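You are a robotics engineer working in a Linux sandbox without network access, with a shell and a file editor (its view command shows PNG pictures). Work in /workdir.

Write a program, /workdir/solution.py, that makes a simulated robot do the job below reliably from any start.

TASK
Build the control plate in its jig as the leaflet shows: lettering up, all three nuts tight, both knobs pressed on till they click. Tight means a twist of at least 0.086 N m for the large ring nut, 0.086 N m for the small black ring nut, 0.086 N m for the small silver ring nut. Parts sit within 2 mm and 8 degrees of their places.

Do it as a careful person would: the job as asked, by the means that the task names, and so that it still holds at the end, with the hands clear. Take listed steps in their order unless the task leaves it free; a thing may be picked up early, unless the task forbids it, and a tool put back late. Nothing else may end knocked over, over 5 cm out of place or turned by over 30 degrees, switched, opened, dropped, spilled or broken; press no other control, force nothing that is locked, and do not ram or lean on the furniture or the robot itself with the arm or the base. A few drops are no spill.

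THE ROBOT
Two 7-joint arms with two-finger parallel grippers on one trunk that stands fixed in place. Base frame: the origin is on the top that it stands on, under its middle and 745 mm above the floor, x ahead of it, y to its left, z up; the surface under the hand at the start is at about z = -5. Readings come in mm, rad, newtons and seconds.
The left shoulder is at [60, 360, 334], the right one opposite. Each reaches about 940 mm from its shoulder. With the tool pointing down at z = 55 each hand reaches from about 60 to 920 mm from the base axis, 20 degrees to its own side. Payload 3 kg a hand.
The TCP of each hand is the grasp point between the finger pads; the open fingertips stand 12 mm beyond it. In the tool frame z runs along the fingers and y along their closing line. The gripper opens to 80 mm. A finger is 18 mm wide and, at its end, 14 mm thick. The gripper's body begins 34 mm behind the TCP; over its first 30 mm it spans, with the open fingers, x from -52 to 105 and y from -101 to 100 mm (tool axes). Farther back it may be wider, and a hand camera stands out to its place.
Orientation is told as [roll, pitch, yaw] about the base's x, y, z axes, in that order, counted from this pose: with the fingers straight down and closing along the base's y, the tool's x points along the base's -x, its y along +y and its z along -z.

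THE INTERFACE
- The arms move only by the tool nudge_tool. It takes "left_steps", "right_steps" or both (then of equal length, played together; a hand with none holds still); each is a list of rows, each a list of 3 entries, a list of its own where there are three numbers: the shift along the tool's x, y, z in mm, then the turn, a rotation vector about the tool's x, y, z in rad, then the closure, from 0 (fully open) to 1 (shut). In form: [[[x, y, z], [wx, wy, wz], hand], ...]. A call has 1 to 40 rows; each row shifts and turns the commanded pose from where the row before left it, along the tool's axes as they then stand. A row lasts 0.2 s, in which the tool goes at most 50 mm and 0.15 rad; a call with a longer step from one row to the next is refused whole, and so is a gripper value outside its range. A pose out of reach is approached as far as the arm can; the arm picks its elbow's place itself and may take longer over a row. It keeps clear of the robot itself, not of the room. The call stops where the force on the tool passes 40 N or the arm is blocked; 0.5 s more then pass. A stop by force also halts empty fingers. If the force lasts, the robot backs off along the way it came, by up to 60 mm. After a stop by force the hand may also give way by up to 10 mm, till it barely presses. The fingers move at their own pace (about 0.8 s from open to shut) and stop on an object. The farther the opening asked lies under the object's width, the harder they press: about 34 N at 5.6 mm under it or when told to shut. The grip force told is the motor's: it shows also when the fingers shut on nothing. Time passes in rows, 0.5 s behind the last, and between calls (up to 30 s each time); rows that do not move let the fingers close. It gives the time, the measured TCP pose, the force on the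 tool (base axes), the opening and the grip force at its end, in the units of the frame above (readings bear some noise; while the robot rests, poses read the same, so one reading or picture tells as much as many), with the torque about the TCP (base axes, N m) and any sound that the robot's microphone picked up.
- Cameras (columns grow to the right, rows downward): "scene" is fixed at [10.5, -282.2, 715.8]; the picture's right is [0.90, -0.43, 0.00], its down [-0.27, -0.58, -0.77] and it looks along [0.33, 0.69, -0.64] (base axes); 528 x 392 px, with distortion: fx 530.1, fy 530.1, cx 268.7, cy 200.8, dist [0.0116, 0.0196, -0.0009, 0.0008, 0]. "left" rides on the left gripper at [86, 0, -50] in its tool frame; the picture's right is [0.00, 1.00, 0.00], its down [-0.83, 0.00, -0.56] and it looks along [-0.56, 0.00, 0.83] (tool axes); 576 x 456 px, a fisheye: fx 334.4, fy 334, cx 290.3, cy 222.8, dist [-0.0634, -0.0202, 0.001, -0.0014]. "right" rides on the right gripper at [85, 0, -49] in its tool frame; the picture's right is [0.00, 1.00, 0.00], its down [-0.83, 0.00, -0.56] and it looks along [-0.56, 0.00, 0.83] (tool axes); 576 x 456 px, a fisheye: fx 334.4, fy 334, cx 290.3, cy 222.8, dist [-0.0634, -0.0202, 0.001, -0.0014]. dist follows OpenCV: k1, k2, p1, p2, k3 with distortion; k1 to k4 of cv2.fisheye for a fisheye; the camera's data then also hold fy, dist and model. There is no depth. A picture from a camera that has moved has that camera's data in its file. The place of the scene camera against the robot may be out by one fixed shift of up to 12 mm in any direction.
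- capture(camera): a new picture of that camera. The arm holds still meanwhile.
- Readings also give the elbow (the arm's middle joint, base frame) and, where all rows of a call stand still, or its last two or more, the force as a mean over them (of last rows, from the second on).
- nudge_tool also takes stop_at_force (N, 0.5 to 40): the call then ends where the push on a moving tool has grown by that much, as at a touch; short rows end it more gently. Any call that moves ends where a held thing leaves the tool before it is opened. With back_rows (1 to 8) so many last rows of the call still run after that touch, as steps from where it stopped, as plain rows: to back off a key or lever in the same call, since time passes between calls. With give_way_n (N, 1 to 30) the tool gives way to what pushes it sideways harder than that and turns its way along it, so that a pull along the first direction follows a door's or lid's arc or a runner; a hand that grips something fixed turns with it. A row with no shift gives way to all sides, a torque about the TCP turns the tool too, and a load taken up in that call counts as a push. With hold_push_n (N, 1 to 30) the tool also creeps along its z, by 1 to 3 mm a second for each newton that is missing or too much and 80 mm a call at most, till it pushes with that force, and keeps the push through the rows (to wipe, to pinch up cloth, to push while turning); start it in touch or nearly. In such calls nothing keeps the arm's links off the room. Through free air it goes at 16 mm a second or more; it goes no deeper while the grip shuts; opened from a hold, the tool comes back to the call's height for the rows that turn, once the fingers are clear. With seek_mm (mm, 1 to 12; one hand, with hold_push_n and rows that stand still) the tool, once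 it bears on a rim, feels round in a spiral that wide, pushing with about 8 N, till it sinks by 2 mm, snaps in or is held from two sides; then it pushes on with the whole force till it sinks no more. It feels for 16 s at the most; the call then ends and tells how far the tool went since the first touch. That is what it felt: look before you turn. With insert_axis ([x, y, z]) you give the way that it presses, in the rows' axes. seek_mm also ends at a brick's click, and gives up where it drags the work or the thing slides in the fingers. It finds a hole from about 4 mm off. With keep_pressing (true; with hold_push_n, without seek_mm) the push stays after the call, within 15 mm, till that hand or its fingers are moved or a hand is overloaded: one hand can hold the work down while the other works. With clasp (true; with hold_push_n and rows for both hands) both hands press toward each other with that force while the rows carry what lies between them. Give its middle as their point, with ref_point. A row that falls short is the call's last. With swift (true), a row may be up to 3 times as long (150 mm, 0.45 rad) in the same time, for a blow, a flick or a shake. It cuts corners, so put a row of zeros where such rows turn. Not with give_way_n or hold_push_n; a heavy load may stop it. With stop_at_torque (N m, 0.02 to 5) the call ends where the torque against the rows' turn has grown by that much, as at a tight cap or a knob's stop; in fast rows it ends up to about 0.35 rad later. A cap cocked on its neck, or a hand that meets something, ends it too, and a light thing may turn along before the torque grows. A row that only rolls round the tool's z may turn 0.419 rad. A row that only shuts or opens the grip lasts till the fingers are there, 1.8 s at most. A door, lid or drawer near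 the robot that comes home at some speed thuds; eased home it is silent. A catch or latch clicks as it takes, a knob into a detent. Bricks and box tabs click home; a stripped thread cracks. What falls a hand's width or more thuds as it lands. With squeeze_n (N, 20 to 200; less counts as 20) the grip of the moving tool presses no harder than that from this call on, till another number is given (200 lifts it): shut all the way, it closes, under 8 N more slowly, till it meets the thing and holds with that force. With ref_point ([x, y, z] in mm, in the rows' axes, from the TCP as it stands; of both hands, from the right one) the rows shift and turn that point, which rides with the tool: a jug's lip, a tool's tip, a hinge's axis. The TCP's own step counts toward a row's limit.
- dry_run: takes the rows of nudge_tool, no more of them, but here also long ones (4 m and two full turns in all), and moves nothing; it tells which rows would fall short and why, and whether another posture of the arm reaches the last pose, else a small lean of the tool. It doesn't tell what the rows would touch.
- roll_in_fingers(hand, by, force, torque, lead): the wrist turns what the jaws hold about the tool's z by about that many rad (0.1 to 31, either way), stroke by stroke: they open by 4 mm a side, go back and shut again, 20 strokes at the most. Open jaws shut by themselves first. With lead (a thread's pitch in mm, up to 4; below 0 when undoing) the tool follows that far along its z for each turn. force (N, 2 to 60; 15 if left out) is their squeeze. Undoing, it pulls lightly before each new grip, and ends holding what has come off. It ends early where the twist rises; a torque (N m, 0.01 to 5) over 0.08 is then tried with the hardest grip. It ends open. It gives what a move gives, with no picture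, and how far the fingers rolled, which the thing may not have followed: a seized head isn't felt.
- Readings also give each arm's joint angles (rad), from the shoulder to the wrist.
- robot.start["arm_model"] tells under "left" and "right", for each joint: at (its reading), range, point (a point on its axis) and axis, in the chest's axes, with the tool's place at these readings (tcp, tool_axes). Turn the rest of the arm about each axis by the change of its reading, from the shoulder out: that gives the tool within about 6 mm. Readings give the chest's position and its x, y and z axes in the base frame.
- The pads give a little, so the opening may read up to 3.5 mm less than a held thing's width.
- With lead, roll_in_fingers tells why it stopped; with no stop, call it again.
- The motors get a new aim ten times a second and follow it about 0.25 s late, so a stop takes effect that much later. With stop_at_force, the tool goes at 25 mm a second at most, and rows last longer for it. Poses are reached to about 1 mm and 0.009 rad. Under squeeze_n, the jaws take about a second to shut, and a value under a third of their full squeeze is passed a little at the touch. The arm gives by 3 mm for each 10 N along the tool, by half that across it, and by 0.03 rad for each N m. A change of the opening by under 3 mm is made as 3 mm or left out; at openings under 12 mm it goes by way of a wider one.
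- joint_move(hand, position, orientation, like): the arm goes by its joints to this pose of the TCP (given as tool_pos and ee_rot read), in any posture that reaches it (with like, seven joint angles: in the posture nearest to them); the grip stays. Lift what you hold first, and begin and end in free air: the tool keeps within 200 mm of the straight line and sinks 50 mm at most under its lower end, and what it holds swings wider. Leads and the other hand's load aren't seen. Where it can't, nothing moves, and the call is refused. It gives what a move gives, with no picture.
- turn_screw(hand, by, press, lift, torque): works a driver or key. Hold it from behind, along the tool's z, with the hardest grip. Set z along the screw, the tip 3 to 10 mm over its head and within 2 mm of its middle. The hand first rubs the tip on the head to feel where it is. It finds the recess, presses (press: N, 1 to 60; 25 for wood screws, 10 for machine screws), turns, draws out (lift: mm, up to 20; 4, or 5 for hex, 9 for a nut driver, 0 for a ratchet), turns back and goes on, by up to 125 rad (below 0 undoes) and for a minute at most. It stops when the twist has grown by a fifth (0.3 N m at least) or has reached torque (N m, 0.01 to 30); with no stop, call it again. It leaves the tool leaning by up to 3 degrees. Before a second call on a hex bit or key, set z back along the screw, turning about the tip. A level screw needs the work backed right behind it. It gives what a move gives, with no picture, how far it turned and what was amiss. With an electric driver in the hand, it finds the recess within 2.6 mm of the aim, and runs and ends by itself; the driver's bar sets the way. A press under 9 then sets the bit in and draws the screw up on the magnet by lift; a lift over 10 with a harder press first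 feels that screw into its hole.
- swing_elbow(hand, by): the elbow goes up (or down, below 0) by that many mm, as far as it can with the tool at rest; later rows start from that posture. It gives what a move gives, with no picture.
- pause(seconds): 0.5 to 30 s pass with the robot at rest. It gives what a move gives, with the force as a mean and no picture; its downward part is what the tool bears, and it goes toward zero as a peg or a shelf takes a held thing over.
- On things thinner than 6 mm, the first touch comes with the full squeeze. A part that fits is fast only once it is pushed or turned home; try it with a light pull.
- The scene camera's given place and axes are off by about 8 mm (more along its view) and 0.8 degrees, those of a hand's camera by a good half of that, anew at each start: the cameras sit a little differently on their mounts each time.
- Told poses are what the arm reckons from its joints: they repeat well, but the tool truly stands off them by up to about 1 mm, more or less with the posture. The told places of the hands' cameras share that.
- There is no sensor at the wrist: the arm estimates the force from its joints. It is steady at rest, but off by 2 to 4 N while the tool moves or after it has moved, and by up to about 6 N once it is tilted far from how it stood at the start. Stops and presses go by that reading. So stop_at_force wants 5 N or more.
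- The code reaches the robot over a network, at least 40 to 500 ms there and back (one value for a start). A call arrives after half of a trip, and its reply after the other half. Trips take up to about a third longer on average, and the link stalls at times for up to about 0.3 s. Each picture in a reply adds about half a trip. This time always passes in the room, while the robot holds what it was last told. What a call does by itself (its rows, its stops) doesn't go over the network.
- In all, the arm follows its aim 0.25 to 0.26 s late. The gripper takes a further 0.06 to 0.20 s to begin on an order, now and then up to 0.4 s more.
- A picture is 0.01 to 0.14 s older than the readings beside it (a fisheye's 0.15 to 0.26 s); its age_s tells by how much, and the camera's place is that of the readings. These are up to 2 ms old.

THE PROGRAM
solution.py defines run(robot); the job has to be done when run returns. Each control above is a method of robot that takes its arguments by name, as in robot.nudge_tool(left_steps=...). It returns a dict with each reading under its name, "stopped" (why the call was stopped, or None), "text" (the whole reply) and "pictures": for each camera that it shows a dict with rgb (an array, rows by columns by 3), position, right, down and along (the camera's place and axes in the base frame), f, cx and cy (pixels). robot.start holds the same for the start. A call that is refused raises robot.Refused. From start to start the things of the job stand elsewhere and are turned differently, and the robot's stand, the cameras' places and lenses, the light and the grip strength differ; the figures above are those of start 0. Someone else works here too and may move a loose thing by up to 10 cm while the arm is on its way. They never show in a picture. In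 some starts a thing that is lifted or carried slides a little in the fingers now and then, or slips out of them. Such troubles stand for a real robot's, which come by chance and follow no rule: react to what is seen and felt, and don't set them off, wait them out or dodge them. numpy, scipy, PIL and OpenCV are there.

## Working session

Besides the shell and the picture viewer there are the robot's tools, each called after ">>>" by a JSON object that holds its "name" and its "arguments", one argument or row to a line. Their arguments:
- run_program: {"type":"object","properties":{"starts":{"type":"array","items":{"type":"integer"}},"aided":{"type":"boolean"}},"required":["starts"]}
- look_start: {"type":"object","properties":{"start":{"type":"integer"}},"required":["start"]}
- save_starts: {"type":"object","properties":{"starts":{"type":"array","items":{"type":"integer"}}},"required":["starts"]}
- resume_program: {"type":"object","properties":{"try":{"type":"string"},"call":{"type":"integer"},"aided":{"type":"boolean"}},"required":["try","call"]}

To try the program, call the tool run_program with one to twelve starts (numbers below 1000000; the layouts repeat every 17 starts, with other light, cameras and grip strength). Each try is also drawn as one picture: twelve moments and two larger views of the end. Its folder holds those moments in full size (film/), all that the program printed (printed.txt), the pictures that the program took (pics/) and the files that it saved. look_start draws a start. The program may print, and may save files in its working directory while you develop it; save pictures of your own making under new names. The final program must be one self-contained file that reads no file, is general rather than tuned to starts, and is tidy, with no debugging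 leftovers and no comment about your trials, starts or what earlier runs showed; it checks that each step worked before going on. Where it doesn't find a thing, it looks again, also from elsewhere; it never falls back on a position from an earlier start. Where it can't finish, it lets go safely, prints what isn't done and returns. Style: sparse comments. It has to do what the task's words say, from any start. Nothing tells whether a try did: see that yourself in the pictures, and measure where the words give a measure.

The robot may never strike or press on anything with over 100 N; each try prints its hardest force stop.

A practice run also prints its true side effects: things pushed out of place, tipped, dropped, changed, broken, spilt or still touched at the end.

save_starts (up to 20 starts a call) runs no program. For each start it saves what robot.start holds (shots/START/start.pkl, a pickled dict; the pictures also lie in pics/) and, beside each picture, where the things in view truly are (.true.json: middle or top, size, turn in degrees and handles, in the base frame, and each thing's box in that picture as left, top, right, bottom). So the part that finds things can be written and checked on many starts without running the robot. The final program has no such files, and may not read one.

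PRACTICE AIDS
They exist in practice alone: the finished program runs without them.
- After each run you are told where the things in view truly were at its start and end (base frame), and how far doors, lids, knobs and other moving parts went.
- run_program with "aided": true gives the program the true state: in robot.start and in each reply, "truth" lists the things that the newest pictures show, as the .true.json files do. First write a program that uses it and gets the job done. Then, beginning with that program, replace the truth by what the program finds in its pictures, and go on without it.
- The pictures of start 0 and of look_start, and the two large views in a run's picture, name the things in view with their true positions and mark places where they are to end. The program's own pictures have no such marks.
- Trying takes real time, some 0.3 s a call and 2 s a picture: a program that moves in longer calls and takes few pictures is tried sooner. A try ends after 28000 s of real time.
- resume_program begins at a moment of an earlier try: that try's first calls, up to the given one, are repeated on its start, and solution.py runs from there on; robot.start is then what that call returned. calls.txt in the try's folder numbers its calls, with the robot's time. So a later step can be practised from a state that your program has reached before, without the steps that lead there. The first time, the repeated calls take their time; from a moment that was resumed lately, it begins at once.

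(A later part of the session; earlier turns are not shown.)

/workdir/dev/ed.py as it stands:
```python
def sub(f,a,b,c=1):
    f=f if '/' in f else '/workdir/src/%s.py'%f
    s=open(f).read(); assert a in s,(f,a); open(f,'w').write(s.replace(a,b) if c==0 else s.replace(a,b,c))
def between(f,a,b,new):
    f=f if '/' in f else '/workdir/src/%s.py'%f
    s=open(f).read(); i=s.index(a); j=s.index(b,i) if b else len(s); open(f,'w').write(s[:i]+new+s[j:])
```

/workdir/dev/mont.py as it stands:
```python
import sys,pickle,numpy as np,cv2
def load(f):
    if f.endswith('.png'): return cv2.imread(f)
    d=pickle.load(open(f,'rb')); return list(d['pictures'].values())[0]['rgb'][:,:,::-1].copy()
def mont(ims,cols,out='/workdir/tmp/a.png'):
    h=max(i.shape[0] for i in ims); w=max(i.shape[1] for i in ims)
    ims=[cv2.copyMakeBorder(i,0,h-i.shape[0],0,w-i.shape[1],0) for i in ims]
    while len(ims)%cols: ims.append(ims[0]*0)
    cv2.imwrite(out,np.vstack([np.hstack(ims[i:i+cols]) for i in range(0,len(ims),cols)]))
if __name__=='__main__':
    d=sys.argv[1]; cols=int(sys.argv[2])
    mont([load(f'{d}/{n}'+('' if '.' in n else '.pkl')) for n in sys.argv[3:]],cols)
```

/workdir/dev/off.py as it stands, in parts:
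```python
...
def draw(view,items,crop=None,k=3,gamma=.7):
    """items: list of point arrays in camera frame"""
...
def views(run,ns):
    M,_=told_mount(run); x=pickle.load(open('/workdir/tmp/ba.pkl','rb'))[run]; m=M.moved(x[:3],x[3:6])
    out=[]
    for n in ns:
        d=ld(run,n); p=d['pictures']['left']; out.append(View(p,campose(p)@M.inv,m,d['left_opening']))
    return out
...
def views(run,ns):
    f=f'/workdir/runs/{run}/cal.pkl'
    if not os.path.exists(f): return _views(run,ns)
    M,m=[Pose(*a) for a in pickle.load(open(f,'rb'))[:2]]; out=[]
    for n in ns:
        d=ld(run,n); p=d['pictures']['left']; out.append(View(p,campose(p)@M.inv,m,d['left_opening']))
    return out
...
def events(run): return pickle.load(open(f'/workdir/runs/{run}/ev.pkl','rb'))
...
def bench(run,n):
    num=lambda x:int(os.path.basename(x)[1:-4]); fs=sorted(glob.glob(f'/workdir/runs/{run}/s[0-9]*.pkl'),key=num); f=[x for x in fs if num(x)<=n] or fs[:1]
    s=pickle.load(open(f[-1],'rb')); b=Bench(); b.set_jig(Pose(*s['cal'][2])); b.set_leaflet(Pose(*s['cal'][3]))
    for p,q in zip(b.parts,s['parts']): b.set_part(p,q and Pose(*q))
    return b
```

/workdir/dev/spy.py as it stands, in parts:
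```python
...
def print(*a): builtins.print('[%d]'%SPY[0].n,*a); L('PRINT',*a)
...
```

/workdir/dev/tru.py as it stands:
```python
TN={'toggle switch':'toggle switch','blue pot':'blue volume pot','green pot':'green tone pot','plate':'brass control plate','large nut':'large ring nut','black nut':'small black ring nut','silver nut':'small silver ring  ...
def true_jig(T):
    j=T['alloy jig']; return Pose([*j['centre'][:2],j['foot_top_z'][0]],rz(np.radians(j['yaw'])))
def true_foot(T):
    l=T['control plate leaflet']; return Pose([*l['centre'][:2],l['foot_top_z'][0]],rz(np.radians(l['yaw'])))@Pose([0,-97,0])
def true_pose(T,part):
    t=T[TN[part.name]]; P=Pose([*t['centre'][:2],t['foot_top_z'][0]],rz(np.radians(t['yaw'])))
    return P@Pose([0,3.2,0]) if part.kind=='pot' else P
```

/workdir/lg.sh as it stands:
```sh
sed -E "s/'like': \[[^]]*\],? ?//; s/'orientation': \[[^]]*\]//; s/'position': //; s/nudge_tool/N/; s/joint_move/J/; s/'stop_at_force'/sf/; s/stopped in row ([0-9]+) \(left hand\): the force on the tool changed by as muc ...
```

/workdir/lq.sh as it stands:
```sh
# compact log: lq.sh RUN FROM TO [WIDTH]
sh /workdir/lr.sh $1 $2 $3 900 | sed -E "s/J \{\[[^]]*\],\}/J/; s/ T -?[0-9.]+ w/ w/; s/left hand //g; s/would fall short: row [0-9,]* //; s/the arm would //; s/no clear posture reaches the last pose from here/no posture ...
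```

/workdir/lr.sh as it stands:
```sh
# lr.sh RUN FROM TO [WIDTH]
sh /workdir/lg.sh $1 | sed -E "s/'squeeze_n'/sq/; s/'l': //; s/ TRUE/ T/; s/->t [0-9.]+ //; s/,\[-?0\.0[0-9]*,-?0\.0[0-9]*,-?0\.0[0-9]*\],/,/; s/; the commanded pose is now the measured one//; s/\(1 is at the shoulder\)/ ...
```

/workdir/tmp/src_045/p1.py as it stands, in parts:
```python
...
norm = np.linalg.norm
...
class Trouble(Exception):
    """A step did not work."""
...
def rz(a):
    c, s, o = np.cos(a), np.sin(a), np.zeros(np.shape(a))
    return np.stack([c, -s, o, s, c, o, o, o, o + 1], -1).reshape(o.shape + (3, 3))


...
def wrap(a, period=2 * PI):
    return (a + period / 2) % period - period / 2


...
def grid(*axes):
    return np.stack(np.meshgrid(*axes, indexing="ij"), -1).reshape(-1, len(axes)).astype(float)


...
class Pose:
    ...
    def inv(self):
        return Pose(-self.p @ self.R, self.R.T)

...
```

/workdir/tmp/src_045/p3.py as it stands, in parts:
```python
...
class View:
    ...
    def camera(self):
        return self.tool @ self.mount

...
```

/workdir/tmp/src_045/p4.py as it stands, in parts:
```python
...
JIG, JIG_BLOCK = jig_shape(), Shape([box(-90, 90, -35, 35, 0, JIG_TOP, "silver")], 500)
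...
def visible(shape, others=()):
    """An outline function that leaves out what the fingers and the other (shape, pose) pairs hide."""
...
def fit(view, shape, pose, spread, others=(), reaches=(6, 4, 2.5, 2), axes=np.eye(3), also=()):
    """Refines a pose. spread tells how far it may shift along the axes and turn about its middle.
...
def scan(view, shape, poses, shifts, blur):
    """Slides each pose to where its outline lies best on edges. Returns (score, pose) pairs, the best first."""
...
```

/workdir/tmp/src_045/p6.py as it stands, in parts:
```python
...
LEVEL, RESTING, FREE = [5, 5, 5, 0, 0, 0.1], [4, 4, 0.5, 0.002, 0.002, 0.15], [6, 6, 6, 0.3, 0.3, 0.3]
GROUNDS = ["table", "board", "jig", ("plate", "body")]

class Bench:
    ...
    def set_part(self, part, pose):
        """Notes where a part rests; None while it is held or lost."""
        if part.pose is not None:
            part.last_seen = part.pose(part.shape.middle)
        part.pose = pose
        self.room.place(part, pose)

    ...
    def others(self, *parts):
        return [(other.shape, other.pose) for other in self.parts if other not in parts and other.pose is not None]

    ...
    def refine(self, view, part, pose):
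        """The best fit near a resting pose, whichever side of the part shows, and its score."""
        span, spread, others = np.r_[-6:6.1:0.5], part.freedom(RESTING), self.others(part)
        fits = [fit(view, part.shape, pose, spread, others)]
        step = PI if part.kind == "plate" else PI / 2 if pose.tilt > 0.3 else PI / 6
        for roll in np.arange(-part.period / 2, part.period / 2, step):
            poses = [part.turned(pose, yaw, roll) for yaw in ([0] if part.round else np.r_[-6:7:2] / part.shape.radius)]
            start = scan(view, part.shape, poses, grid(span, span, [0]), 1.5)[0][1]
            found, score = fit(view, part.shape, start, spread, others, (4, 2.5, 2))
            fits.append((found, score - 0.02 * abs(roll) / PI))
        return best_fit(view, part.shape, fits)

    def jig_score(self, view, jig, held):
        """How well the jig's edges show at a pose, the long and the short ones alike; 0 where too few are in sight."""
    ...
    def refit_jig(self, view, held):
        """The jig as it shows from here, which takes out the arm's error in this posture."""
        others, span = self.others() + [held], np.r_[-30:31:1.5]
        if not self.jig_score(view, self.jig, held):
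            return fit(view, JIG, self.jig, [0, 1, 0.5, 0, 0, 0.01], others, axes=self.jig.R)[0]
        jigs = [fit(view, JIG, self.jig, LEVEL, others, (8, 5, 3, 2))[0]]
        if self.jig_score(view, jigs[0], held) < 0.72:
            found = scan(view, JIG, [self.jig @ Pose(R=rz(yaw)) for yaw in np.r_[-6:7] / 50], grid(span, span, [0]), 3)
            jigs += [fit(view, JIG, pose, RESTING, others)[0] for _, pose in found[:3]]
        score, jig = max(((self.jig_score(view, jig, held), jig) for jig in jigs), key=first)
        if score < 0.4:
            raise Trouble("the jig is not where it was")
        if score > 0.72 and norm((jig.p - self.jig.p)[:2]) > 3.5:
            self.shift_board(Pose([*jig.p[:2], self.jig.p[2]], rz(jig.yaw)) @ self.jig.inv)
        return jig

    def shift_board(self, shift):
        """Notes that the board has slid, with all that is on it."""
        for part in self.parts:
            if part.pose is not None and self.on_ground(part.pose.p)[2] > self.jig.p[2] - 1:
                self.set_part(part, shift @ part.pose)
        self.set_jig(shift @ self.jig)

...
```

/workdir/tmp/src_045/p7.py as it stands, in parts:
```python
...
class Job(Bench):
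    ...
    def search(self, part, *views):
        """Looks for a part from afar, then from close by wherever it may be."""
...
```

```bash
cd /workdir && sh lq.sh 045_start204 28 44 230; echo; sh lq.sh 045_start204 272 300 230
```

```text
28 J p [307.9,618.5,112.5] [0.002,-0.149,1.569] F [0.4,-0.6,0.4] w 59.7 0.1 q [-2.12,-0.58,1.65,2.82,1.17,0.49,0.03]
   ## seen green pot c29 0.77 [310.  609.3   7.3] yaw 21.6 tilt 0.0 
   ## PLAN toggle switch cost 2.1 w 13.0 dare 0 [ 5. -0. 28.] (275 618 36 y86 l-0) (312 422 46 y86 l-0) True [-52.   0.  10.] tilt 0
30 N {sq: 200,(2,[0,0,0],[0,0,0],0.68)} p [307.9,618.3,112.5] [0.002,-0.149,1.569] F [0.2,-0.7,0.2] w 25.5 0.1 q [-2.11,-0.58,1.65,2.82,1.17,0.49,0.03]
31 J p [274.7,617.8,99.1] [0.0,-0.002,1.504] F [-0.1,0.8,0.5] w 25.5 0.1 q [-2.22,-0.56,1.62,2.83,1.15,0.62,-0.16]
33 N {sf: 12,(5,[0.1,0.0,19.0],0.68)} p [274.8,617.6,80.9] [0.002,-0.002,1.506] F [-0.2,-0.7,0.8] w 25.5 0.1 q [-2.35,-0.54,1.77,2.81,1.22,0.56,-0.2]
   ## seen toggle switch c34 0.77 [274.7 622.9   7.9] yaw -93.6 tilt 0.0 
36 N {sf: 7,(38,[-0.3,0.2,44.7],0.68)} p [274.6,618.0,44.9] [0.002,-0.002,1.506] F [0.0,-0.7,0.5] w 25.5 0.2 q [-2.57,-0.61,2.02,2.75,1.41,0.54,-0.34] TOUCH 33
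38 N {sf: 12,(9,[-0.0,0.2,-35.8],0.68)} p [274.1,617.6,80.4] [-0.002,0.005,1.506] F [-0.5,-1.0,-0.2] w 25.5 0.0 q [-2.36,-0.54,1.77,2.8,1.22,0.57,-0.21]
   ## PRINT Trying again: the fingers met something beside the toggle switch.
40 N {sf: 12,(5,[0.0,-0.0,-19.0],0.68)} p [274.3,617.1,99.5] [-0.002,0.003,1.506] F [0.6,-0.6,-0.6] w 25.5 0.1 q [-2.22,-0.56,1.62,2.83,1.14,0.62,-0.15]
41 J p [315.0,558.7,117.2] [0.014,0.089,0.927] F [-0.2,0.1,-1.1] w 25.5 0.0 q [-1.87,-0.49,1.41,2.85,0.88,0.68,-0.35]
42 J p [305.8,576.0,184.9] [0.08,0.288,-0.63] F [-0.9,0.0,0.4] w 25.5 0.1 q [-0.88,-0.41,0.28,2.92,-0.31,0.65,-1.01]
43 J p [295.5,586.4,186.5] [-0.002,0.352,-1.045] F [-0.2,-0.2,0.7] w 25.5 0.0 q [-0.58,-0.42,-0.1,2.94,-0.65,0.68,-1.19]
44 N {sq: 200,(2,[0,0,0],[0,0,0],0.0)} p [295.5,586.4,186.6] [-0.001,0.353,-1.051] F [-0.1,0.0,0.4] w 79.8 0.0 q [-0.58,-0.42,-0.1,2.94,-0.65,0.68,-1.2]

272 N {sf: 6,(3,[0.2,0.1,3.6],1.0)} p [311.3,427.0,72.7] [0.0,0.001,2.81] F [0.6,-0.6,-0.6] w 17.5 23.5 q [-1.03,0.33,0.98,2.7,2.3,-0.37,0.4]
274 N {sf: 6,(3,[-0.1,-0.1,2.5],1.0)} p [311.1,427.2,70.4] [0.0,0.001,2.812] F [0.6,-0.6,-0.3] w 17.5 23.4 q [-1.01,0.33,0.96,2.7,2.29,-0.36,0.42]
276 N {sf: 6,(2,[-0.0,-0.1,2.0],1.0)} p [311.2,427.1,68.2] [0.0,0.001,2.81] F [0.3,-1.1,-0.7] w 17.5 23.7 q [-0.99,0.34,0.95,2.7,2.27,-0.36,0.44]
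278 N {sf: 6,(16,[-0.1,-0.1,19.0],1.0)} p [311.2,427.2,61.3] [0.0,0.0,2.81] F [-0.3,-0.8,0.5] w 17.5 23.5 q [-0.93,0.34,0.89,2.71,2.23,-0.34,0.48] TOUCH 7
   ## put large nut [0.2,0.1,4.0,-0.0,-0.1,-0.2]
280 N {'hold_push_n': 4,'ref_point': [0.027,0.035,0.0],(7,[0,0,0],[0.0,0.0,1.3],1.0)} p [311.6,427.5,61.1] [-0.003,-0.003,1.518] F [0.0,0.3,3.9] w 17.5 23.9 q [-1.18,0.47,1.17,2.79,1.89,-0.46,-0.46]
281 N {sq: 200,(2,[0,0,0],[0,0,0],0.61)} p [311.4,427.4,61.1] [-0.003,-0.002,1.52] F [-0.4,0.0,-0.5] w 31.5 0.1 q [-1.18,0.47,1.17,2.79,1.89,-0.46,-0.47]
283 N {sf: 12,(5,[-0.0,-0.0,-20.0],0.61)} p [311.2,427.3,79.9] [-0.002,-0.003,1.52] F [0.7,-0.8,-0.8] w 31.5 0.2 q [-1.26,0.42,1.24,2.75,2.1,-0.46,-0.68]
   ## jig [-29.9,-0.8,-0.1,0.0,0.1,-0.1] 0.79
   ## over_seat large nut score 0.12 proud -2.5
   ## NOTSEEN large nut c284 0.12 [313.3 456.6  41.7] yaw -93.9 tilt 0.1 
   ## PRINT Trying again: the large nut did not stay where it was put.
286 N {sf: 12,(5,[-0.1,-0.0,-19.0],0.61)} p [311.2,427.0,99.1] [-0.002,-0.003,1.52] F [0.6,-0.4,-0.8] w 31.5 0.1 q [-1.37,0.38,1.34,2.72,2.26,-0.49,-0.85]
287 J p [400.5,389.1,119.4] [-0.243,-0.073,1.262] F [1.0,-0.6,-0.9] w 31.5 0.0 q [-1.24,0.25,1.38,2.66,2.11,-0.32,-0.81]
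288 J p [481.4,380.8,152.2] [-0.387,-0.135,0.499] F [0.2,-0.5,-1.5] w 31.5 0.2 q [-0.94,-0.08,0.94,2.71,1.13,0.38,-0.58]
289 J p [352.9,427.5,204.1] [0.0,0.349,0.0] F [0.9,-0.7,-0.7] w 31.5 0.1 q [-0.76,-0.41,0.59,2.76,0.16,1.08,-0.35]
290 N {sq: 200,(2,[0,0,0],[0,0,0],0.0)} p [353.3,427.4,204.0] [0.0,0.349,0.0] F [0.8,-0.7,-0.7] w 80.2 0.1 q [-0.76,-0.41,0.59,2.76,0.16,1.08,-0.35]
292 N {sq: 200,(2,[0,0,0],[0,0,0],0.25)} p [353.2,427.4,204.0] [0.0,0.349,0.0] F [0.9,-0.7,-0.8] w 60.0 0.0 q [-0.76,-0.41,0.59,2.76,0.16,1.08,-0.35]
293 J p [441.2,401.9,141.9] [-0.262,-0.199,-0.297] F [0.5,-0.3,-0.5] w 60.0 0.0 q [-1.0,-0.13,0.87,2.75,0.85,0.58,-1.2]
294 J p [435.3,439.9,109.7] [0.003,-0.41,-0.409] F [0.5,-1.6,-1.2] w 60.0 0.0 q [-1.25,0.09,1.16,2.74,1.59,0.11,-2.09]
295 J p [328.4,416.8,118.1] [-0.001,-0.152,-0.522] F [1.1,-1.3,-1.5] w 60.0 0.2 q [-1.69,0.44,1.65,2.76,2.21,-0.45,-2.87]
   ## jig [-0.3,-0.9,0.1,-0.0,-0.0,0.0] 0.89
   ## over_seat large nut score 0.78 proud 5.7
   ## seen large nut c296 0.78 [311.1 427.   49.9] yaw -93.8 tilt 0.1 
297 N {sq: 200,(2,[0,0,0],[0,0,0],0.61)} p [328.8,416.9,118.2] [-0.002,-0.15,-0.522] F [1.1,-1.3,-1.6] w 31.2 0.2 q [-1.69,0.44,1.65,2.76,2.21,-0.45,-2.87]
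298 J p [371.3,468.6,126.3] [0.187,-0.182,-0.489] F [0.1,-0.3,-1.0] w 31.2 0.0 q [-1.67,0.27,1.61,2.74,1.98,-0.36,-2.61]
299 J p [494.1,540.7,212.3] [0.571,-0.419,-0.548] F [0.6,-0.1,-1.4] w 31.2 0.1 q [-1.85,0.21,1.68,2.77,0.86,-0.46,-1.59]
300 J p [563.6,490.8,263.1] [0.686,-0.597,-0.749] F [2.1,-0.5,-2.0] w 31.2 0.0 q [-1.96,0.05,1.7,2.75,0.0,-0.48,-0.82]
```

```bash
cd /workdir && for s in 206 214 220 226; do echo == $s; sh lg.sh 045_start$s | grep -aE -B2 -A0 "PRINT.*not where" | cut -c1-200;  done; sh lg.sh 045_start206 | grep -aE "seen|SEEN" | cut -c1-150 | tail -32
```

```text
== 206
243 N {sf: 12,'l': (14,[-0.2,0.0,52.1],[-0.001,-0.001,0.0],0.61)} ->t 410.7 p [249.8,268.8,51.0] [0.0,0.0,2.869] F [0.1,-0.2,1.1] T -0.08 w 31.4 0.2 q [0.05,0.21,0.72,2.9,2.1,-0.16,1.53]
   ## seen large nut c244 0.86 [249.4 267.5  17.1] yaw -93.4 tilt 0.0 
   ## PRINT Trying again: the large nut is not where it was.
--
963 N {sf: 12,'l': (12,[-0.1,-0.1,46.7],[-0.0,-0.003,0.002],0.59)} ->t 1687.3 p [334.7,238.4,55.2] [-0.002,0.004,-0.531] F [0.3,-1.0,1.3] T -0.09 w 32.9 0.1 q [-0.24,0.46,0.85,2.57,2.19,-0.42,-2.2]
   ## seen black knob c964 0.84 [334.1 237.3  18.2] yaw -93.4 tilt 0.0 
   ## PRINT Trying again: the black knob is not where it was.
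--
1026 N {sf: 12,'l': (12,[-0.1,-0.2,47.2],[0.0,0.001,-0.002],0.59)} ->t 1776.7 p [333.7,181.4,55.6] [0.0,-0.002,1.035] F [-1.0,0.8,0.8] T -0.23 w 32.0 0.0 q [-2.04,-0.47,2.45,2.45,-2.38,-0.43,-2.36]
   ## seen cream knob c1027 0.84 [333.3 180.6  18.1] yaw -93.4 tilt 0.0 
   ## PRINT Trying again: the cream knob is not where it was.
== 214
988 N {sf: 12,'l': (12,[-0.1,0.2,46.9],[0.002,-0.0,-0.0],0.59)} ->t 2276.0 p [348.0,205.2,57.6] [0.003,0.0,1.042] F [-1.5,0.3,0.9] T 0.11 w 32.0 0.1 q [0.96,0.45,-0.61,2.43,-2.48,-0.42,-2.32] head pan
   ## seen cream knob c989 0.84 [348.1 205.4  19.8] yaw -93.1 tilt 0.0 
   ## PRINT Trying again: the cream knob is not where it was.
== 220
231 N {sf: 12,'l': (13,[-0.0,0.3,51.9],[-0.001,-0.0,-0.003],0.61)} ->t 418.5 p [276.5,72.7,48.6] [0.0,0.0,-0.632] F [1.7,1.0,1.1] T 0.02 w 31.4 0.0 q [2.21,0.5,-1.01,2.7,1.23,0.44,-0.58]
   ## seen large nut c232 0.75 [276.8  72.4  15.7] yaw -99.2 tilt 0.0 
   ## PRINT Trying again: the large nut is not where it was.
== 226
191 N {sf: 12,'l': (18,[-0.1,-0.1,68.1],[0.001,0.0,0.0],0.74)} ->t 298.3 p [380.0,564.4,29.4] [0.002,0.0,-0.016] F [-0.6,1.1,0.1] T 0.07 w 21.1 0.1 q [-0.19,0.33,-0.24,2.71,0.6,0.14,-1.03]
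   ## NOTSEEN green pot c192 0.14 [345.8 564.7   5.3] yaw 104.3 tilt 90.0 
   ## PRINT Trying again: the green pot is not where it was.
   ## seen toggle switch c199 0.6 [295.8 460.   20.7] yaw -91.1 tilt 0.6 
   ## seen blue pot c199 0.75 [295.2 407.9  21.2] yaw -90.8 tilt 0.2 
   ## seen green pot c199 0.74 [295.  356.   20.7] yaw -91.3 tilt 1.1 
   ## seen plate c205 0.86 [347.5 605.4  17.7] yaw -90.5 tilt 0.2 
   ## seen plate c236 0.82 [295.3 407.1  44.9] yaw -90.5 tilt 0.4 
   ## seen large nut c244 0.86 [249.4 267.5  17.1] yaw -93.4 tilt 0.0 
   ## seen large nut c252 0.91 [249.1 267.5  16.7] yaw -93.4 tilt 0.0 
   ## seen large nut c289 0.74 [296.  458.8  52.2] yaw -90.6 tilt 0.2 
   ## seen large nut c296 0.73 [296.3 458.8  52.1] yaw -90.6 tilt 0.2 
   ## seen large nut c363 0.74 [296.8 458.7  50.2] yaw -90.8 tilt 0.2 
   ## seen large nut c426 0.72 [296.7 458.8  48.7] yaw -90.8 tilt 0.3 
   ## seen large nut c478 0.71 [296.7 458.8  47.1] yaw -90.8 tilt 0.5 
   ## seen black nut c488 0.87 [249.8 215.4  17.7] yaw -90.6 tilt 0.0 
   ## seen black nut c526 0.81 [296.  406.5  51.8] yaw -90.8 tilt 0.1 
   ## seen black nut c530 0.8 [296.6 406.5  52.1] yaw -91.0 tilt 0.1 
   ## seen black nut c599 0.68 [296.6 406.5  49.9] yaw -90.8 tilt 0.2 
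   ## seen black nut c662 0.73 [296.6 406.5  48.5] yaw -90.8 tilt 0.2 
   ## seen black nut c709 0.76 [296.6 406.4  47.8] yaw -90.8 tilt 0.3 
   ## seen silver nut c718 0.86 [249.  163.7  17.5] yaw -90.6 tilt 0.0 
   ## seen silver nut c755 0.72 [296.5 353.8  52.5] yaw -90.6 tilt 0.2 
   ## seen silver nut c763 0.8 [296.8 354.9  52.1] yaw -90.6 tilt 0.2 
   ## seen silver nut c833 0.8 [296.6 354.9  50.6] yaw -90.6 tilt 0.1 
   ## seen silver nut c899 0.76 [296.6 355.2  48.7] yaw -90.6 tilt 0.2 
   ## seen silver nut c953 0.79 [296.3 354.7  47.1] yaw -90.7 tilt 0.3 
   ## seen black knob c964 0.84 [334.1 237.3  18.2] yaw -93.4 tilt 0.0 
   ## seen black knob c975 0.9 [335.  237.6  18. ] yaw -96.3 tilt 0.0 
   ## seen black knob c1007 0.92 [296.9 407.5  56. ] yaw -90.8 tilt 0.3 
   ## seen black knob c1013 0.9 [297.  407.7  56.2] yaw -90.7 tilt 0.3 
   ## seen cream knob c1027 0.84 [333.3 180.6  18.1] yaw -93.4 tilt 0.0 
   ## seen cream knob c1033 0.91 [333.2 180.1  18.3] yaw -96.3 tilt 0.0 
   ## seen cream knob c1065 0.83 [295.1 354.5  56.3] yaw -90.6 tilt 0.1 
   ## seen cream knob c1069 0.84 [295.1 355.1  56. ] yaw -90.8 tilt 0.2 
```

```bash
cd /workdir && cat dev/off.py; cat dev/vh.py; cat dev/ed.py; grep -aH "## jig" runs/045_*/log.txt | python3 -c "
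import sys,re,ast
for l in sys.stdin:
    d=ast.literal_eval(re.search(r'\[.*\]',l).group(0))
    if abs(d[0])>2 or abs(d[1])>2 or abs(d[2])>1.5 or abs(d[5])>1: print(l.strip())
"
```

```text
import pickle,glob,sys,re,os,time
sys.path.insert(0,'/workdir/dev')
from mont import mont
for f in sorted(glob.glob('/workdir/src/p*.py')): exec(compile(open(f).read(),f,'exec'))
np.set_printoptions(precision=3,suppress=True,linewidth=200)
def ld(run,n): return pickle.load(open(f'/workdir/runs/{run}/c{n:03d}.pkl','rb'))
def caps(run): return sorted(int(os.path.basename(f)[1:-4]) for f in glob.glob(f'/workdir/runs/{run}/c[0-9]*.pkl'))
def campose(p): return Pose(p['position'],Rotation.from_matrix(np.array([p['right'],p['down'],p['along']]).T).as_matrix())
@lru_cache(None)
def told_mount(run):
    M=[told_pose(d,'left').inv@campose(d['pictures']['left']) for d in (ld(run,n) for n in caps(run)[:20]) if 'left' in d['pictures']]
    return Pose(np.mean([m.p for m in M],0),Rotation.from_matrix([m.R for m in M]).mean().as_matrix()),M
def draw(view,items,crop=None,k=3,gamma=.7):
    """items: list of point arrays in camera frame"""
    uvs=[view.pixels(p) for p in items]
    if crop is None:
        a=np.vstack(uvs); lo=np.maximum(a.min(0)-15,0).astype(int); hi=np.minimum(a.max(0)+15,[576,456]).astype(int)
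    else: lo,hi=np.array(crop[:2]),np.array(crop[2:])
    im=view.rgb[lo[1]:hi[1],lo[0]:hi[0],::-1]; im=(255*np.clip(im/255.,0,1)**gamma).astype('uint8')
    if k>20: k=k/max(im.shape[:2])
    im=cv2.resize(im,None,fx=k,fy=k,interpolation=cv2.INTER_CUBIC)
    for uv,c in zip(uvs,[(255,0,255),(255,255,0),(0,0,255),(0,255,0)]*5):
        for u in (uv-lo+.5)*k-.5: cv2.circle(im,(int(round(u[0])),int(round(u[1]))),1,c,-1)
    return im
def views(run,ns):
    M,_=told_mount(run); x=pickle.load(open('/workdir/tmp/ba.pkl','rb'))[run]; m=M.moved(x[:3],x[3:6])
    out=[]
    for n in ns:
        d=ld(run,n); p=d['pictures']['left']; out.append(View(p,campose(p)@M.inv,m,d['left_opening']))
    return out
def tpose(run,name,n=3):
    t={t['name']:t for t in ld(run,n)['truth']}[name]
    return Pose([*t['centre'][:2],t['foot_top_z'][0]],rz(np.radians(t['yaw'])))
def plane(view,pose,u,v,ur,vr,k=12,gamma=.55,o=(0,0,0)):
    U=np.arange(ur[0],ur[1],1/k); V=np.arange(vr[1],vr[0],-1/k)
    P=U[None,:,None]*np.array(u)+V[:,None,None]*np.array(v)+o
    im=view.sample(view.project(pose(P)))[:,:,::-1]; im=np.ascontiguousarray((255*np.clip(im/255,0,1)**gamma).astype('uint8'))
    for a in range(int(np.ceil(ur[0]/5))*5,ur[1],5):
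        cv2.putText(im,str(a),(int((a-ur[0])*k),12),0,.4,(255,255,0))
        for b in range(int(np.ceil(vr[0]/5))*5,vr[1],5): cv2.drawMarker(im,(int((a-ur[0])*k),int((vr[1]-b)*k)),(255,0,255),0,5)
    for b in range(int(np.ceil(vr[0]/5))*5,vr[1],5): cv2.putText(im,str(b),(0,int((vr[1]-b)*k)),0,.4,(255,255,0))
    return im
_views=views
def views(run,ns):
    f=f'/workdir/runs/{run}/cal.pkl'
    if not os.path.exists(f): return _views(run,ns)
    M,m=[Pose(*a) for a in pickle.load(open(f,'rb'))[:2]]; out=[]
    for n in ns:
        d=ld(run,n); p=d['pictures']['left']; out.append(View(p,campose(p)@M.inv,m,d['left_opening']))
    return out
def jigof(run): return Pose(*pickle.load(open(f'/workdir/runs/{run}/cal.pkl','rb'))[2])
def raw(run,n,crop=(0,0,576,456),k=1,gamma=.7):
    im=list(ld(run,n)['pictures'].values())[0]['rgb'][crop[1]:crop[3],crop[0]:crop[2],::-1]
    return cv2.resize((255*(im/255.)**gamma).astype('uint8'),None,fx=k,fy=k,interpolation=cv2.INTER_CUBIC)
def events(run): return pickle.load(open(f'/workdir/runs/{run}/ev.pkl','rb'))
PARTS={p.name:p for p in kit()}
def overlay(view,shape,pose,k=450,pad=15):
    seen=view.camera.inv@pose; pts=seen(visible(shape)(view,seen)[0])
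    a=view.pixels(pts); lo=np.maximum(a.min(0)-pad,0).astype(int); hi=np.minimum(a.max(0)+pad,[576,456]).astype(int)
    return draw(view,[pts],crop=[*lo,*hi],k=k)
def bench(run,n):
    num=lambda x:int(os.path.basename(x)[1:-4]); fs=sorted(glob.glob(f'/workdir/runs/{run}/s[0-9]*.pkl'),key=num); f=[x for x in fs if num(x)<=n] or fs[:1]
    s=pickle.load(open(f[-1],'rb')); b=Bench(); b.set_jig(Pose(*s['cal'][2])); b.set_leaflet(Pose(*s['cal'][3]))
    for p,q in zip(b.parts,s['parts']): b.set_part(p,q and Pose(*q))
    return b
exec(open('/workdir/dev/off.py').read())
run=sys.argv[1]; lo,hi=int(sys.argv[2]),int(sys.argv[3]); ims=[]
for e in events(run):
    if not lo<=e[1]<=hi: continue
    v=views(run,[e[1]])[0]; P=v.tool@Pose(*e[4]).inv if e[0]=='hand' else Pose(*e[3])
    try: im=overlay(v,PARTS[e[2]].shape,P,400,45)
    except Exception: im=raw(run,e[1],k=.7)
    cv2.putText(im,'%s %d %s'%(e[0],e[1],'' if e[0]=='hand' else '%.2f %d'%(e[4],e[5])),(3,14),0,.5,(0,255,255)); ims.append(im)
mont(ims,int(sys.argv[4]) if len(sys.argv)>4 else 4)
def sub(f,a,b,c=1):
    f=f if '/' in f else '/workdir/src/%s.py'%f
    s=open(f).read(); assert a in s,(f,a); open(f,'w').write(s.replace(a,b) if c==0 else s.replace(a,b,c))
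def between(f,a,b,new):
    f=f if '/' in f else '/workdir/src/%s.py'%f
    s=open(f).read(); i=s.index(a); j=s.index(b,i) if b else len(s); open(f,'w').write(s[:i]+new+s[j:])
runs/045_start204/log.txt:   ## jig [-29.9, -0.8, -0.1, 0.0, 0.1, -0.1] 0.79
runs/045_start206/log.txt:   ## jig [2.3, 1.0, -0.1, 0.0, -0.0, 0.0] 0.96
runs/045_start214/log.txt:   ## jig [-2.1, 0.6, 1.0, 0.0, 0.0, -0.1] 0.92
runs/045_start226/log.txt:   ## jig [2.3, 1.5, 0.8, 0.0, -0.0, -0.3] 0.92
runs/045_start245/log.txt:   ## jig [0.5, 2.2, -1.5, -0.0, -0.0, -0.1] 0.96
```

```bash
cd /workdir && cat > tmp/j1.py <<'E'
exec(open('/workdir/dev/off.py').read())
run='045_start204'; n=284
b=bench(run,n); v=views(run,[n])[0]; part=b.parts[4]; b.set_part(part,None)
held=(part.shape,b.jig@part.seat); others=b.others()+[held]
j0=fit(v,JIG,b.jig,LEVEL,others,(8,5,3,2))[0]
print(b.jig_score(v,b.jig,held),b.jig_score(v,j0,held),(b.jig.inv@j0).p)
j1=b.refit_jig(v,held); print(b.jig_score(v,j1,held),(b.jig.inv@j1).p)
ims=[]
for j in (b.jig,j0,j1):
    seen=v.camera.inv@j; e=visible(JIG,others)(v,seen); print((abs(e[1][:,1])>.5).sum(),len(e[0]))
    ims.append(draw(v,[seen(e[0])],crop=[0,0,576,456],k=1))
mont(ims,3)
E
python3 tmp/j1.py
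```

```text
0.4654146055961737 0.0 [-0.626 -0.912 -0.176]
0.4949448256906261 [-29.925  -0.839  -0.133]
6 139
4 138
25 160
```

View /workdir/tmp/a.png

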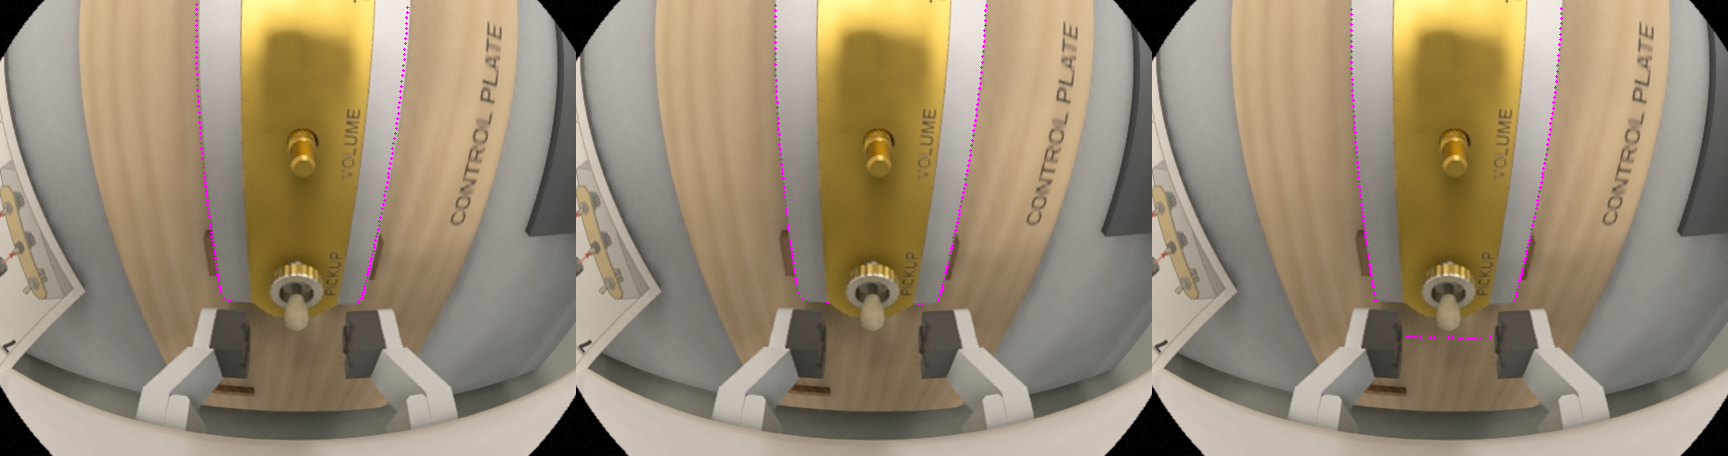

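```bash
cd /workdir && cat > tmp/e1.py <<'E'
exec(open('dev/ed.py').read())
between('p6','''        others, span = self.others() + [held], np.r_[-30:31:1.5]''','''    def shift_board''','''        others, span = self.others() + [held], np.r_[-30:31:1.5]
        jig = fit(view, JIG, self.jig, LEVEL, others, (8, 5, 3, 2))[0]
        score = self.jig_score(view, self.jig, held) and self.jig_score(view, jig, held)
        if 0 < score < SURE:
            found = scan(view, JIG, [self.jig @ Pose(R=rz(yaw)) for yaw in np.r_[-6:7] / 50], grid(span, span, [0]), 3)
            rivals = [fit(view, JIG, pose, RESTING, others)[0] for _, pose in found[:3]]
            best = max(((self.jig_score(view, rival, held), rival) for rival in rivals), key=first)
            score, jig = best if best[0] > SURE else (score, jig)
        if 0 < score < 0.4:
            raise Trouble("the jig is not where it was")
        moved = norm((jig.p - self.jig.p)[:2]) > 3.5
        if not score or (moved and score < SURE):
            # Long edges alone do not tell where the jig is along its length.
            return fit(view, JIG, self.jig, [0, 1, 0.5, 0, 0, 0.01], others, axes=self.jig.R)[0]
        if moved:
            self.shift_board(Pose([*jig.p[:2], self.jig.p[2]], rz(jig.yaw)) @ self.jig.inv)
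        return jig

''')
sub('p6','''GROUNDS = [''','''SURE = 0.72
GROUNDS = [''')
sub('p6','np.arange(-part.period / 2, part.period / 2, step)','wrap(np.arange(0, part.period, step), part.period)')
E
python3 tmp/e1.py; nproc; cat > tmp/j2.py <<'E'
exec(open('/workdir/dev/off.py').read())
from multiprocessing import Pool
def one(run):
    out=[]
    for e in events(run):
        b=bench(run,e[1]); part=next(p for p in b.parts if p.name==e[2]); v=views(run,[e[1]])[0]
        P=v.tool@Pose(*e[4]).inv if e[0]=='hand' else Pose(*e[3])
        if norm((P.p-b.jig(part.seat.p))[:2])>32: continue
        b.set_part(part,None); held=(part.shape,P if e[0]=='hand' else b.jig@part.seat); J=b.jig
        j0=fit(v,JIG,J,LEVEL,b.others()+[held],(8,5,3,2))[0]; s=(b.jig_score(v,J,held),b.jig_score(v,j0,held))
        try: j=(J.inv@b.refit_jig(v,held)).p
        except Trouble: j=np.full(3,99.)
        out.append((run,e[1],e[0],e[2],s,(J.inv@j0).p,j))
    return out
runs=sorted(os.path.basename(r) for r in glob.glob('runs/045_*')+glob.glob('runs/038_*'))
R=sum(Pool(4).map(one,runs),[]); print(len(R))
for r in R:
    if r[4][1]<.72 or not r[4][0] or norm(r[6][:2])>3: print(*r[:4],np.round(r[4],2),r[5].round(1),r[6].round(1))
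E
OMP_NUM_THREADS=1 python3 tmp/j2.py
```

```text
2
875
038_start177 293 hand plate [0. 0.] [0. 0. 0.] [0. 0. 0.]
038_start177 308 hand plate [0. 0.] [0. 0. 0.] [0. 0. 0.]
038_start177 325 hand plate [0. 0.] [0. 0. 0.] [0. 0. 0.]
038_start177 333 hand plate [0. 0.] [0. 0. 0.] [0. 0. 0.]
038_start177 392 hand plate [0. 0.] [0.  0.3 0.1] [0.  0.2 0. ]
038_start177 399 hand plate [0. 0.] [-0.  -0.1 -0. ] [-0.  -0.1 -0. ]
038_start177 407 hand plate [0. 0.] [ 3.3  0.8 -3.3] [ 0.  -0.2 -0.1]
038_start177 415 hand plate [0. 0.] [0.  0.1 0. ] [-0.   0.1  0. ]
038_start177 475 hand plate [0. 0.] [ 0.  -0.1 -0. ] [-0.  -0.1 -0. ]
038_start177 482 hand plate [0. 0.] [0. 0. 0.] [0. 0. 0.]
038_start177 490 hand plate [0. 0.] [ 2.1  0.7 -2.1] [0. 0. 0.]
038_start177 498 hand plate [0. 0.] [ 2.6  1.3 -2.6] [0.  0.4 0. ]
038_start177 559 hand plate [0. 0.] [0. 0. 0.] [0. 0. 0.]
038_start177 566 hand plate [0. 0.] [0. 0. 0.] [0. 0. 0.]
038_start177 574 hand plate [0. 0.] [ 2.4  0.6 -2.5] [ 0.  -0.1 -0. ]
038_start177 582 hand plate [0. 0.] [0. 0. 0.] [0. 0. 0.]
038_start177 652 hand plate [0. 0.] [0. 0. 0.] [0. 0. 0.]
038_start177 659 hand plate [0. 0.] [0. 0. 0.] [0. 0. 0.]
038_start177 667 hand plate [0. 0.] [-0.  -0.1 -0. ] [-0. -0. -0.]
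038_start177 675 hand plate [0. 0.] [-0.1 -0.3 -0. ] [ 0.  -0.3 -0. ]
038_start177 740 hand plate [0. 0.] [ 0.  -0.3 -0.5] [-0.  -0.3 -0.5]
038_start177 747 hand plate [0. 0.] [ 1.9 -0.4 -0.8] [-0.  -0.4 -0.7]
038_start177 755 hand plate [0. 0.] [ 0.  -0.1 -0.7] [-0.  -0.1 -0.6]
038_start177 763 hand plate [0. 0.] [ 0.  -0.2 -1. ] [-0.  -0.2 -0.9]
038_start177 830 hand plate [0. 0.] [0. 0. 0.] [0. 0. 0.]
038_start177 837 hand plate [0. 0.] [0. 0. 0.] [0. 0. 0.]
038_start177 845 hand plate [0. 0.] [-0.   0.7  0.2] [0. 0. 0.]
038_start177 853 hand plate [0. 0.] [ 2.8  0.3 -3.1] [ 0.  -0.7 -0.1]
038_start177 916 hand plate [0. 0.] [-0.  -0.2 -0.1] [-0.  -0.3 -0. ]
038_start177 923 hand plate [0. 0.] [0. 0. 0.] [0. 0. 0.]
038_start177 931 hand plate [0. 0.] [ 0.  -0.2 -0.1] [ 0.  -0.3 -0. ]
038_start177 939 hand plate [0. 0.] [ 2.5  0.9 -2.7] [ 0.  -0.3 -0. ]
038_start177 1004 hand plate [0. 0.] [0. 0. 0.] [0. 0. 0.]
038_start177 1011 hand plate [0. 0.] [0. 0. 0.] [0. 0. 0.]
038_start177 1019 hand plate [0. 0.] [0. 0. 0.] [0. 0. 0.]
038_start177 1027 hand plate [0. 0.] [ 0.5 -0.  -0.6] [ 0.  -0.6 -0. ]
038_start177 1090 hand plate [0. 0.] [0. 0. 0.] [0. 0. 0.]
038_start177 1097 hand plate [0. 0.] [0. 0. 0.] [0. 0. 0.]
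038_start177 1105 hand plate [0. 0.] [ 0.  -0.6  0.2] [-0.  -0.3  0. ]
038_start177 1113 hand plate [0. 0.] [0. 0. 0.] [-0.   0.3 -0. ]
038_start177 1175 hand plate [0. 0.] [ 0.  -0.7 -0.2] [-0.  -0.7 -0.2]
038_start177 1182 hand plate [0. 0.] [-0.1 -0.3 -0. ] [ 0.  -0.3 -0. ]
038_start177 1190 hand plate [0. 0.] [ 2.3 -0.  -2.6] [ 0.  -0.8 -0.1]
038_start177 1198 hand plate [0. 0.] [ 0.  -0.5 -0.4] [-0.  -0.5 -0.4]
038_start177 1262 hand plate [0. 0.] [ 0.  -0.4 -0.9] [-0.  -0.4 -0.8]
038_start177 1269 hand plate [0. 0.] [-0.3 -0.7 -0.4] [-0.  -0.7 -0.4]
038_start177 1277 hand plate [0. 0.] [-0.1 -0.6 -0.1] [-0.  -0.5 -0.1]
038_start177 1285 hand plate [0. 0.] [ 4.1 -0.6 -0.5] [-0.  -0.6 -0.4]
038_start177 1350 hand plate [0. 0.] [0. 0. 0.] [0. 0. 0.]
038_start177 1357 hand plate [0. 0.] [0. 0. 0.] [0. 0. 0.]
038_start177 1365 hand plate [0. 0.] [0. 0. 0.] [ 0.  -0.8 -0.1]
038_start177 1373 hand plate [0. 0.] [ 2.1  0.2 -2.4] [ 0.  -0.6 -0. ]
038_start177 1435 hand plate [0. 0.] [-0.  -0.1 -0.6] [-0.  -0.1 -0.5]
038_start177 1442 hand plate [0. 0.] [-0.1 -0.9 -0.2] [ 0.  -1.  -0.1]
038_start177 1450 hand plate [0. 0.] [ 3.   0.  -3.2] [ 0.  -0.9 -0.1]
038_start177 1458 hand plate [0. 0.] [-0.  -0.6 -0.6] [-0.  -0.6 -0.6]
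045_start204 284 seen large nut [0.47 0.  ] [-0.6 -0.9 -0.2] [-0.  -0.9 -0.1]
045_start220 759 seen silver nut [0. 0.] [-0.7  0.3 -0. ] [-0.   0.3 -0. ]
045_start228 282 hand plate [0. 0.] [-0.2  0.4  0.1] [-0.   0.3  0.1]
045_start245 311 hand plate [0. 0.] [ 0.5  1.6 -1. ] [ 0.   1.8 -0.2]
```

```bash
cd /workdir && ls -lt dev | head -40; cat dev/fake.py; ls -t tmp | head -70 | tr '\n' ' '
```

```text
total 240
-rw-r--r-- 1 agent agent  488 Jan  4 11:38 lowj.py
-rw-r--r-- 1 agent agent 1750 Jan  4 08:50 mc.py
-rw-r--r-- 1 agent agent 4081 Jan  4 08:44 off.py
-rw-r--r-- 1 agent agent 1072 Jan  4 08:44 tcol.py
-rw-r--r-- 1 agent agent  878 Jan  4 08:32 slips.py
-rw-r--r-- 1 agent agent 1077 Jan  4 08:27 troute.py
-rw-r--r-- 1 agent agent 4597 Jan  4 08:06 fake.py
-rw-r--r-- 1 agent agent  692 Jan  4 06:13 st.py
-rw-r--r-- 1 agent agent  880 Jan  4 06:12 t1.py
-rw-r--r-- 1 agent agent  335 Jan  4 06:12 lay.py
-rw-r--r-- 1 agent agent  638 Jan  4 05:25 resume.py
-rw-r--r-- 1 agent agent 1469 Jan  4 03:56 ih.py
-rw-r--r-- 1 agent agent  950 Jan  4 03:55 hu.py
-rw-r--r-- 1 agent agent  858 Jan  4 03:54 rl.py
-rw-r--r-- 1 agent agent 1051 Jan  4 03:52 tw.py
-rw-r--r-- 1 agent agent  524 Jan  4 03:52 vh.py
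-rw-r--r-- 1 agent agent 5923 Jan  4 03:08 spy.py
-rw-r--r-- 1 agent agent  200 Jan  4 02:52 all.sh
-rw-r--r-- 1 agent agent 1070 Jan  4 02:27 dry.py
-rw-r--r-- 1 agent agent 1434 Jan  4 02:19 nat.py
-rw-r--r-- 1 agent agent 1029 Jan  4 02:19 blk.py
-rw-r--r-- 1 agent agent 1838 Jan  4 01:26 tplan.py
-rw-r--r-- 1 agent agent  104 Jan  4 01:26 front.py
-rw-r--r-- 1 agent agent  909 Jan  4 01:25 t8.py
-rw-r--r-- 1 agent agent  499 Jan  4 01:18 tlead.py
-rw-r--r-- 1 agent agent  562 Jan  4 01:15 t6.py
-rw-r--r-- 1 agent agent  351 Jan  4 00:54 ed.py
-rw-r--r-- 1 agent agent 1096 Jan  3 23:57 tper.py
-rw-r--r-- 1 agent agent  721 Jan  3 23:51 tru.py
-rw-r--r-- 1 agent agent  847 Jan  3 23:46 e10.py
-rw-r--r-- 1 agent agent 1628 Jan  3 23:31 e8.py
-rw-r--r-- 1 agent agent  757 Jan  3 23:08 e9.py
-rw-r--r-- 1 agent agent 7087 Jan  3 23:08 dbg.py
-rw-r--r-- 1 agent agent  632 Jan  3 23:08 v8.py
-rw-r--r-- 1 agent agent 2160 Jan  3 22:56 e7.py
-rw-r--r-- 1 agent agent 1756 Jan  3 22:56 v7.py
-rw-r--r-- 1 agent agent 1231 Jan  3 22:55 e6.py
-rw-r--r-- 1 agent agent  462 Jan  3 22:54 v6.py
-rw-r--r-- 1 agent agent 1162 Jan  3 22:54 v5.py
import os; os.environ['OMP_NUM_THREADS']='1'; os.environ['OPENBLAS_NUM_THREADS']='1'
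exec(open('/workdir/dev/off.py').read())
from cam import truth,start
exec(open('/workdir/dev/tru.py').read())
def desc(P):
    R=P.R; lean=np.degrees(np.arctan2(R[2,0],-R[2,2])); yaw=np.degrees(np.arctan2(-R[0,1],R[1,1])); return '(%.0f %.0f %.0f y%.0f l%.0f)'%(*P.p,yaw,lean)
V=int(os.environ.get('V',0))
class Fake:
    class Refused(Exception): pass
    def __init__(s,q):
        s.q=np.array(q); s.w=80.; s.hold=0; s.heard=''; s.reset(); s.start=s.reply()
    def reset(s): s.n=dict(N=0,J=0,Jrad=0,JL=0); s.worst=np.array([99.,99.,99.])
    def reply(s,stopped=None):
        P=tool_at(s.q); h,s.heard=s.heard,''
        return {'left_tool_pos':P.p,'left_ee_rot':Rotation.from_matrix(P.R@downward(0)).as_euler('xyz'),'left_joint angles':s.q,'left_opening':s.w,'stopped':stopped,'heard':h}
    def sim(s,rows):
        a=b=tool_at(s.q)
        for r in rows: b=b@Pose(r[0],rot(r[1]))
        return drift(s.q[None],a,b)
    def dry_run(s,left_steps): return {'text':'ok' if s.sim(left_steps)[1][0] else 'fall short'}
    def track(s,Q): s.worst=np.minimum(s.worst,[*np.min(self_gaps(Q),1),s.room.arm_clearance(Q).min()])
    def nudge_tool(s,left_steps,stop_at_force=None,hold_push_n=0,**k):
        rows=left_steps[:-7] if stop_at_force==6 and s.job.goalz is not None and (tool_at(s.sim(left_steps)[0][-1][0]).p[2]<s.job.goalz+1) else left_steps
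        p,ok=s.sim(rows); s.q=p[-1][0]; s.track(np.vstack(p)); s.n['N']+=1
        s.w=max(80*(1-left_steps[-1][2]),s.hold if k.get('squeeze_n',30)<50 and left_steps[-1][2]==1 and s.w>1 else 0)
        if hold_push_n>10: s.heard='snap'
        if V: print('  N',desc(tool_at(s.q)),s.q.round(2),self_clearance(s.q[None]).round(),s.worst.round())
        return s.reply('touch' if rows is not left_steps else None)
    def joint_move(s,like,**k):
        d=np.abs(s.q-like).max(); s.track(np.linspace(s.q,like,9)); s.q=np.array(like); s.n['J']+=1; s.n['Jrad']+=d; s.n['JL']+=d*(len(s.job.arm.load)>0)
        if V: print('  J',desc(tool_at(s.q)),s.q.round(2),self_clearance(s.q[None]).round(),s.worst.round())
        return s.reply()
    def roll_in_fingers(s,by,**k):
        r=min(by,s.left); s.left-=r; p,ok=s.sim([[[0,0,0],[0,0,r],0]]); s.q=p[-1][0]; s.track(np.vstack(p)); s.job.txt+='%d'%(by*3); return dict(s.reply('twist' if r<by else None),**{'fingers rolled':r})
class E_:
    def __init__(s,robot,arm): s.arm=arm
    def look(s): v=copy(s); v.tool=s.arm.pose; return v
Eye=E_
class FJ(Job):
    goalz=None
    def refine(s,v,part,pose): return pose,1
    def accept(s,v,part,pose,score,enough=None): s.set_part(part,pose); return True
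    def in_hand(s,v,part,tool): return tool
    def refit_jig(s,*a): return s.jig
    def over_seat(s,v,part):
        pr=s.robot.left/2/PI*.75 if part.kind=='nut' else 0; return (s.jig@part.seat).raised(pr),1,pr
    def search(s,part): s.set_part(part,s.was)
    def pick(s,part,t):
        s.was=part.pose; s.robot.hold=t.grip.width-.5; s.robot.left=38; s.txt+=' | c%.0f/%.0f/%.0f w%.0f %s>%s%s'%(t.cost,s.planner(part).access(part.pose,t.grip,LIFT),s.planner(part).access(s.jig@t.goal,t.grip,t.height),t.grip.width,desc(part.pose@t.grip.tool),desc(s.jig@t.goal@t.grip.tool),'' if t.final else ' STAGE')
        if V: print(s.txt)
        super().pick(part,t); s.goalz=(s.jig@t.goal@t.grip.tool).p[2]-8; return t.grip.tool
def make(n,seed=0):
    T=truth(n); rng=np.random.default_rng(seed); r=Fake(start(n)['left_joint angles']); b=FJ(r); r.room=b.room; r.job=b
    D=Pose(rng.uniform(-1,1,3)*[3,3,5]*(seed>0))
    if seed in (1,2): D=Pose([-1,0,(0,15,3)[seed]-true_jig(T).p[2]])
    J=D@true_jig(T); b.set_jig(J); b.set_leaflet(D@true_foot(T))
    for p in b.parts:
        P=J@p.home if p.home else D@true_pose(T,p)
        if p.kind=='pot':
            P.p[2]=J.p[2]-(14 if P.p[2]<J.p[2]-7 else 0)
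            if T[TN[p.name]]['tilt']>45: P=Pose([*T[TN[p.name]]['centre'][:2],P.p[2]],rz(.05 if n==5 else .3))@p.rest(ry(PI/2)@rz(0 if n==5 else PI))
        b.set_part(p,P)
    return b
def go(b,todo=None):
    r=b.robot
    for step,p in todo or [(b.secure,p) for p in b.parts[1:3]]+[(b.build,p) for p in b.parts]:
        t0=time.time(); r.reset(); b.txt=''
        try: b.persist(step,p)
        except Trouble as e: print('FAILED',e); b.set_part(p,b.jig@p.seat)
        if b.txt: print('%-13s %3.0fs N%d J%d %.1f L%.1f'%(p.name,time.time()-t0,*r.n.values()),r.worst.round(),b.txt,flush=True)
if __name__=='__main__':
    for a in sys.argv[1:]:
        print('== layout',a); go(make(*map(int,a.split('.'))))
j2.py e1.py a.png j1.py src_045 src_044 res.py x4.py x3.py e2.py x2.py x1.py q3.py q2.py q1.py src_038 a1.py x.py o2.txt o1.txt e.py fall.txt f_7.2.txt f_5.txt rrt.py src_033 src_032 t1.py src_030 c.py a.py v9.txt b.py f5.txt f7.txt src_028 f1.txt f2.txt t7.py t6.py src_027 t5.py t4.py t3.py t2.py pl7.txt t.py pl14.txt pl16.txt pl12.txt pl13.txt pl15.txt pl11.txt pl10.txt pl6.txt pl8.txt pl9.txt pl5.txt pl2.txt pl1.txt pl4.txt pl0.txt pl3.txt src_026 src_023 t8.py src_old ba.pkl right_b.png right_a.png 
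```

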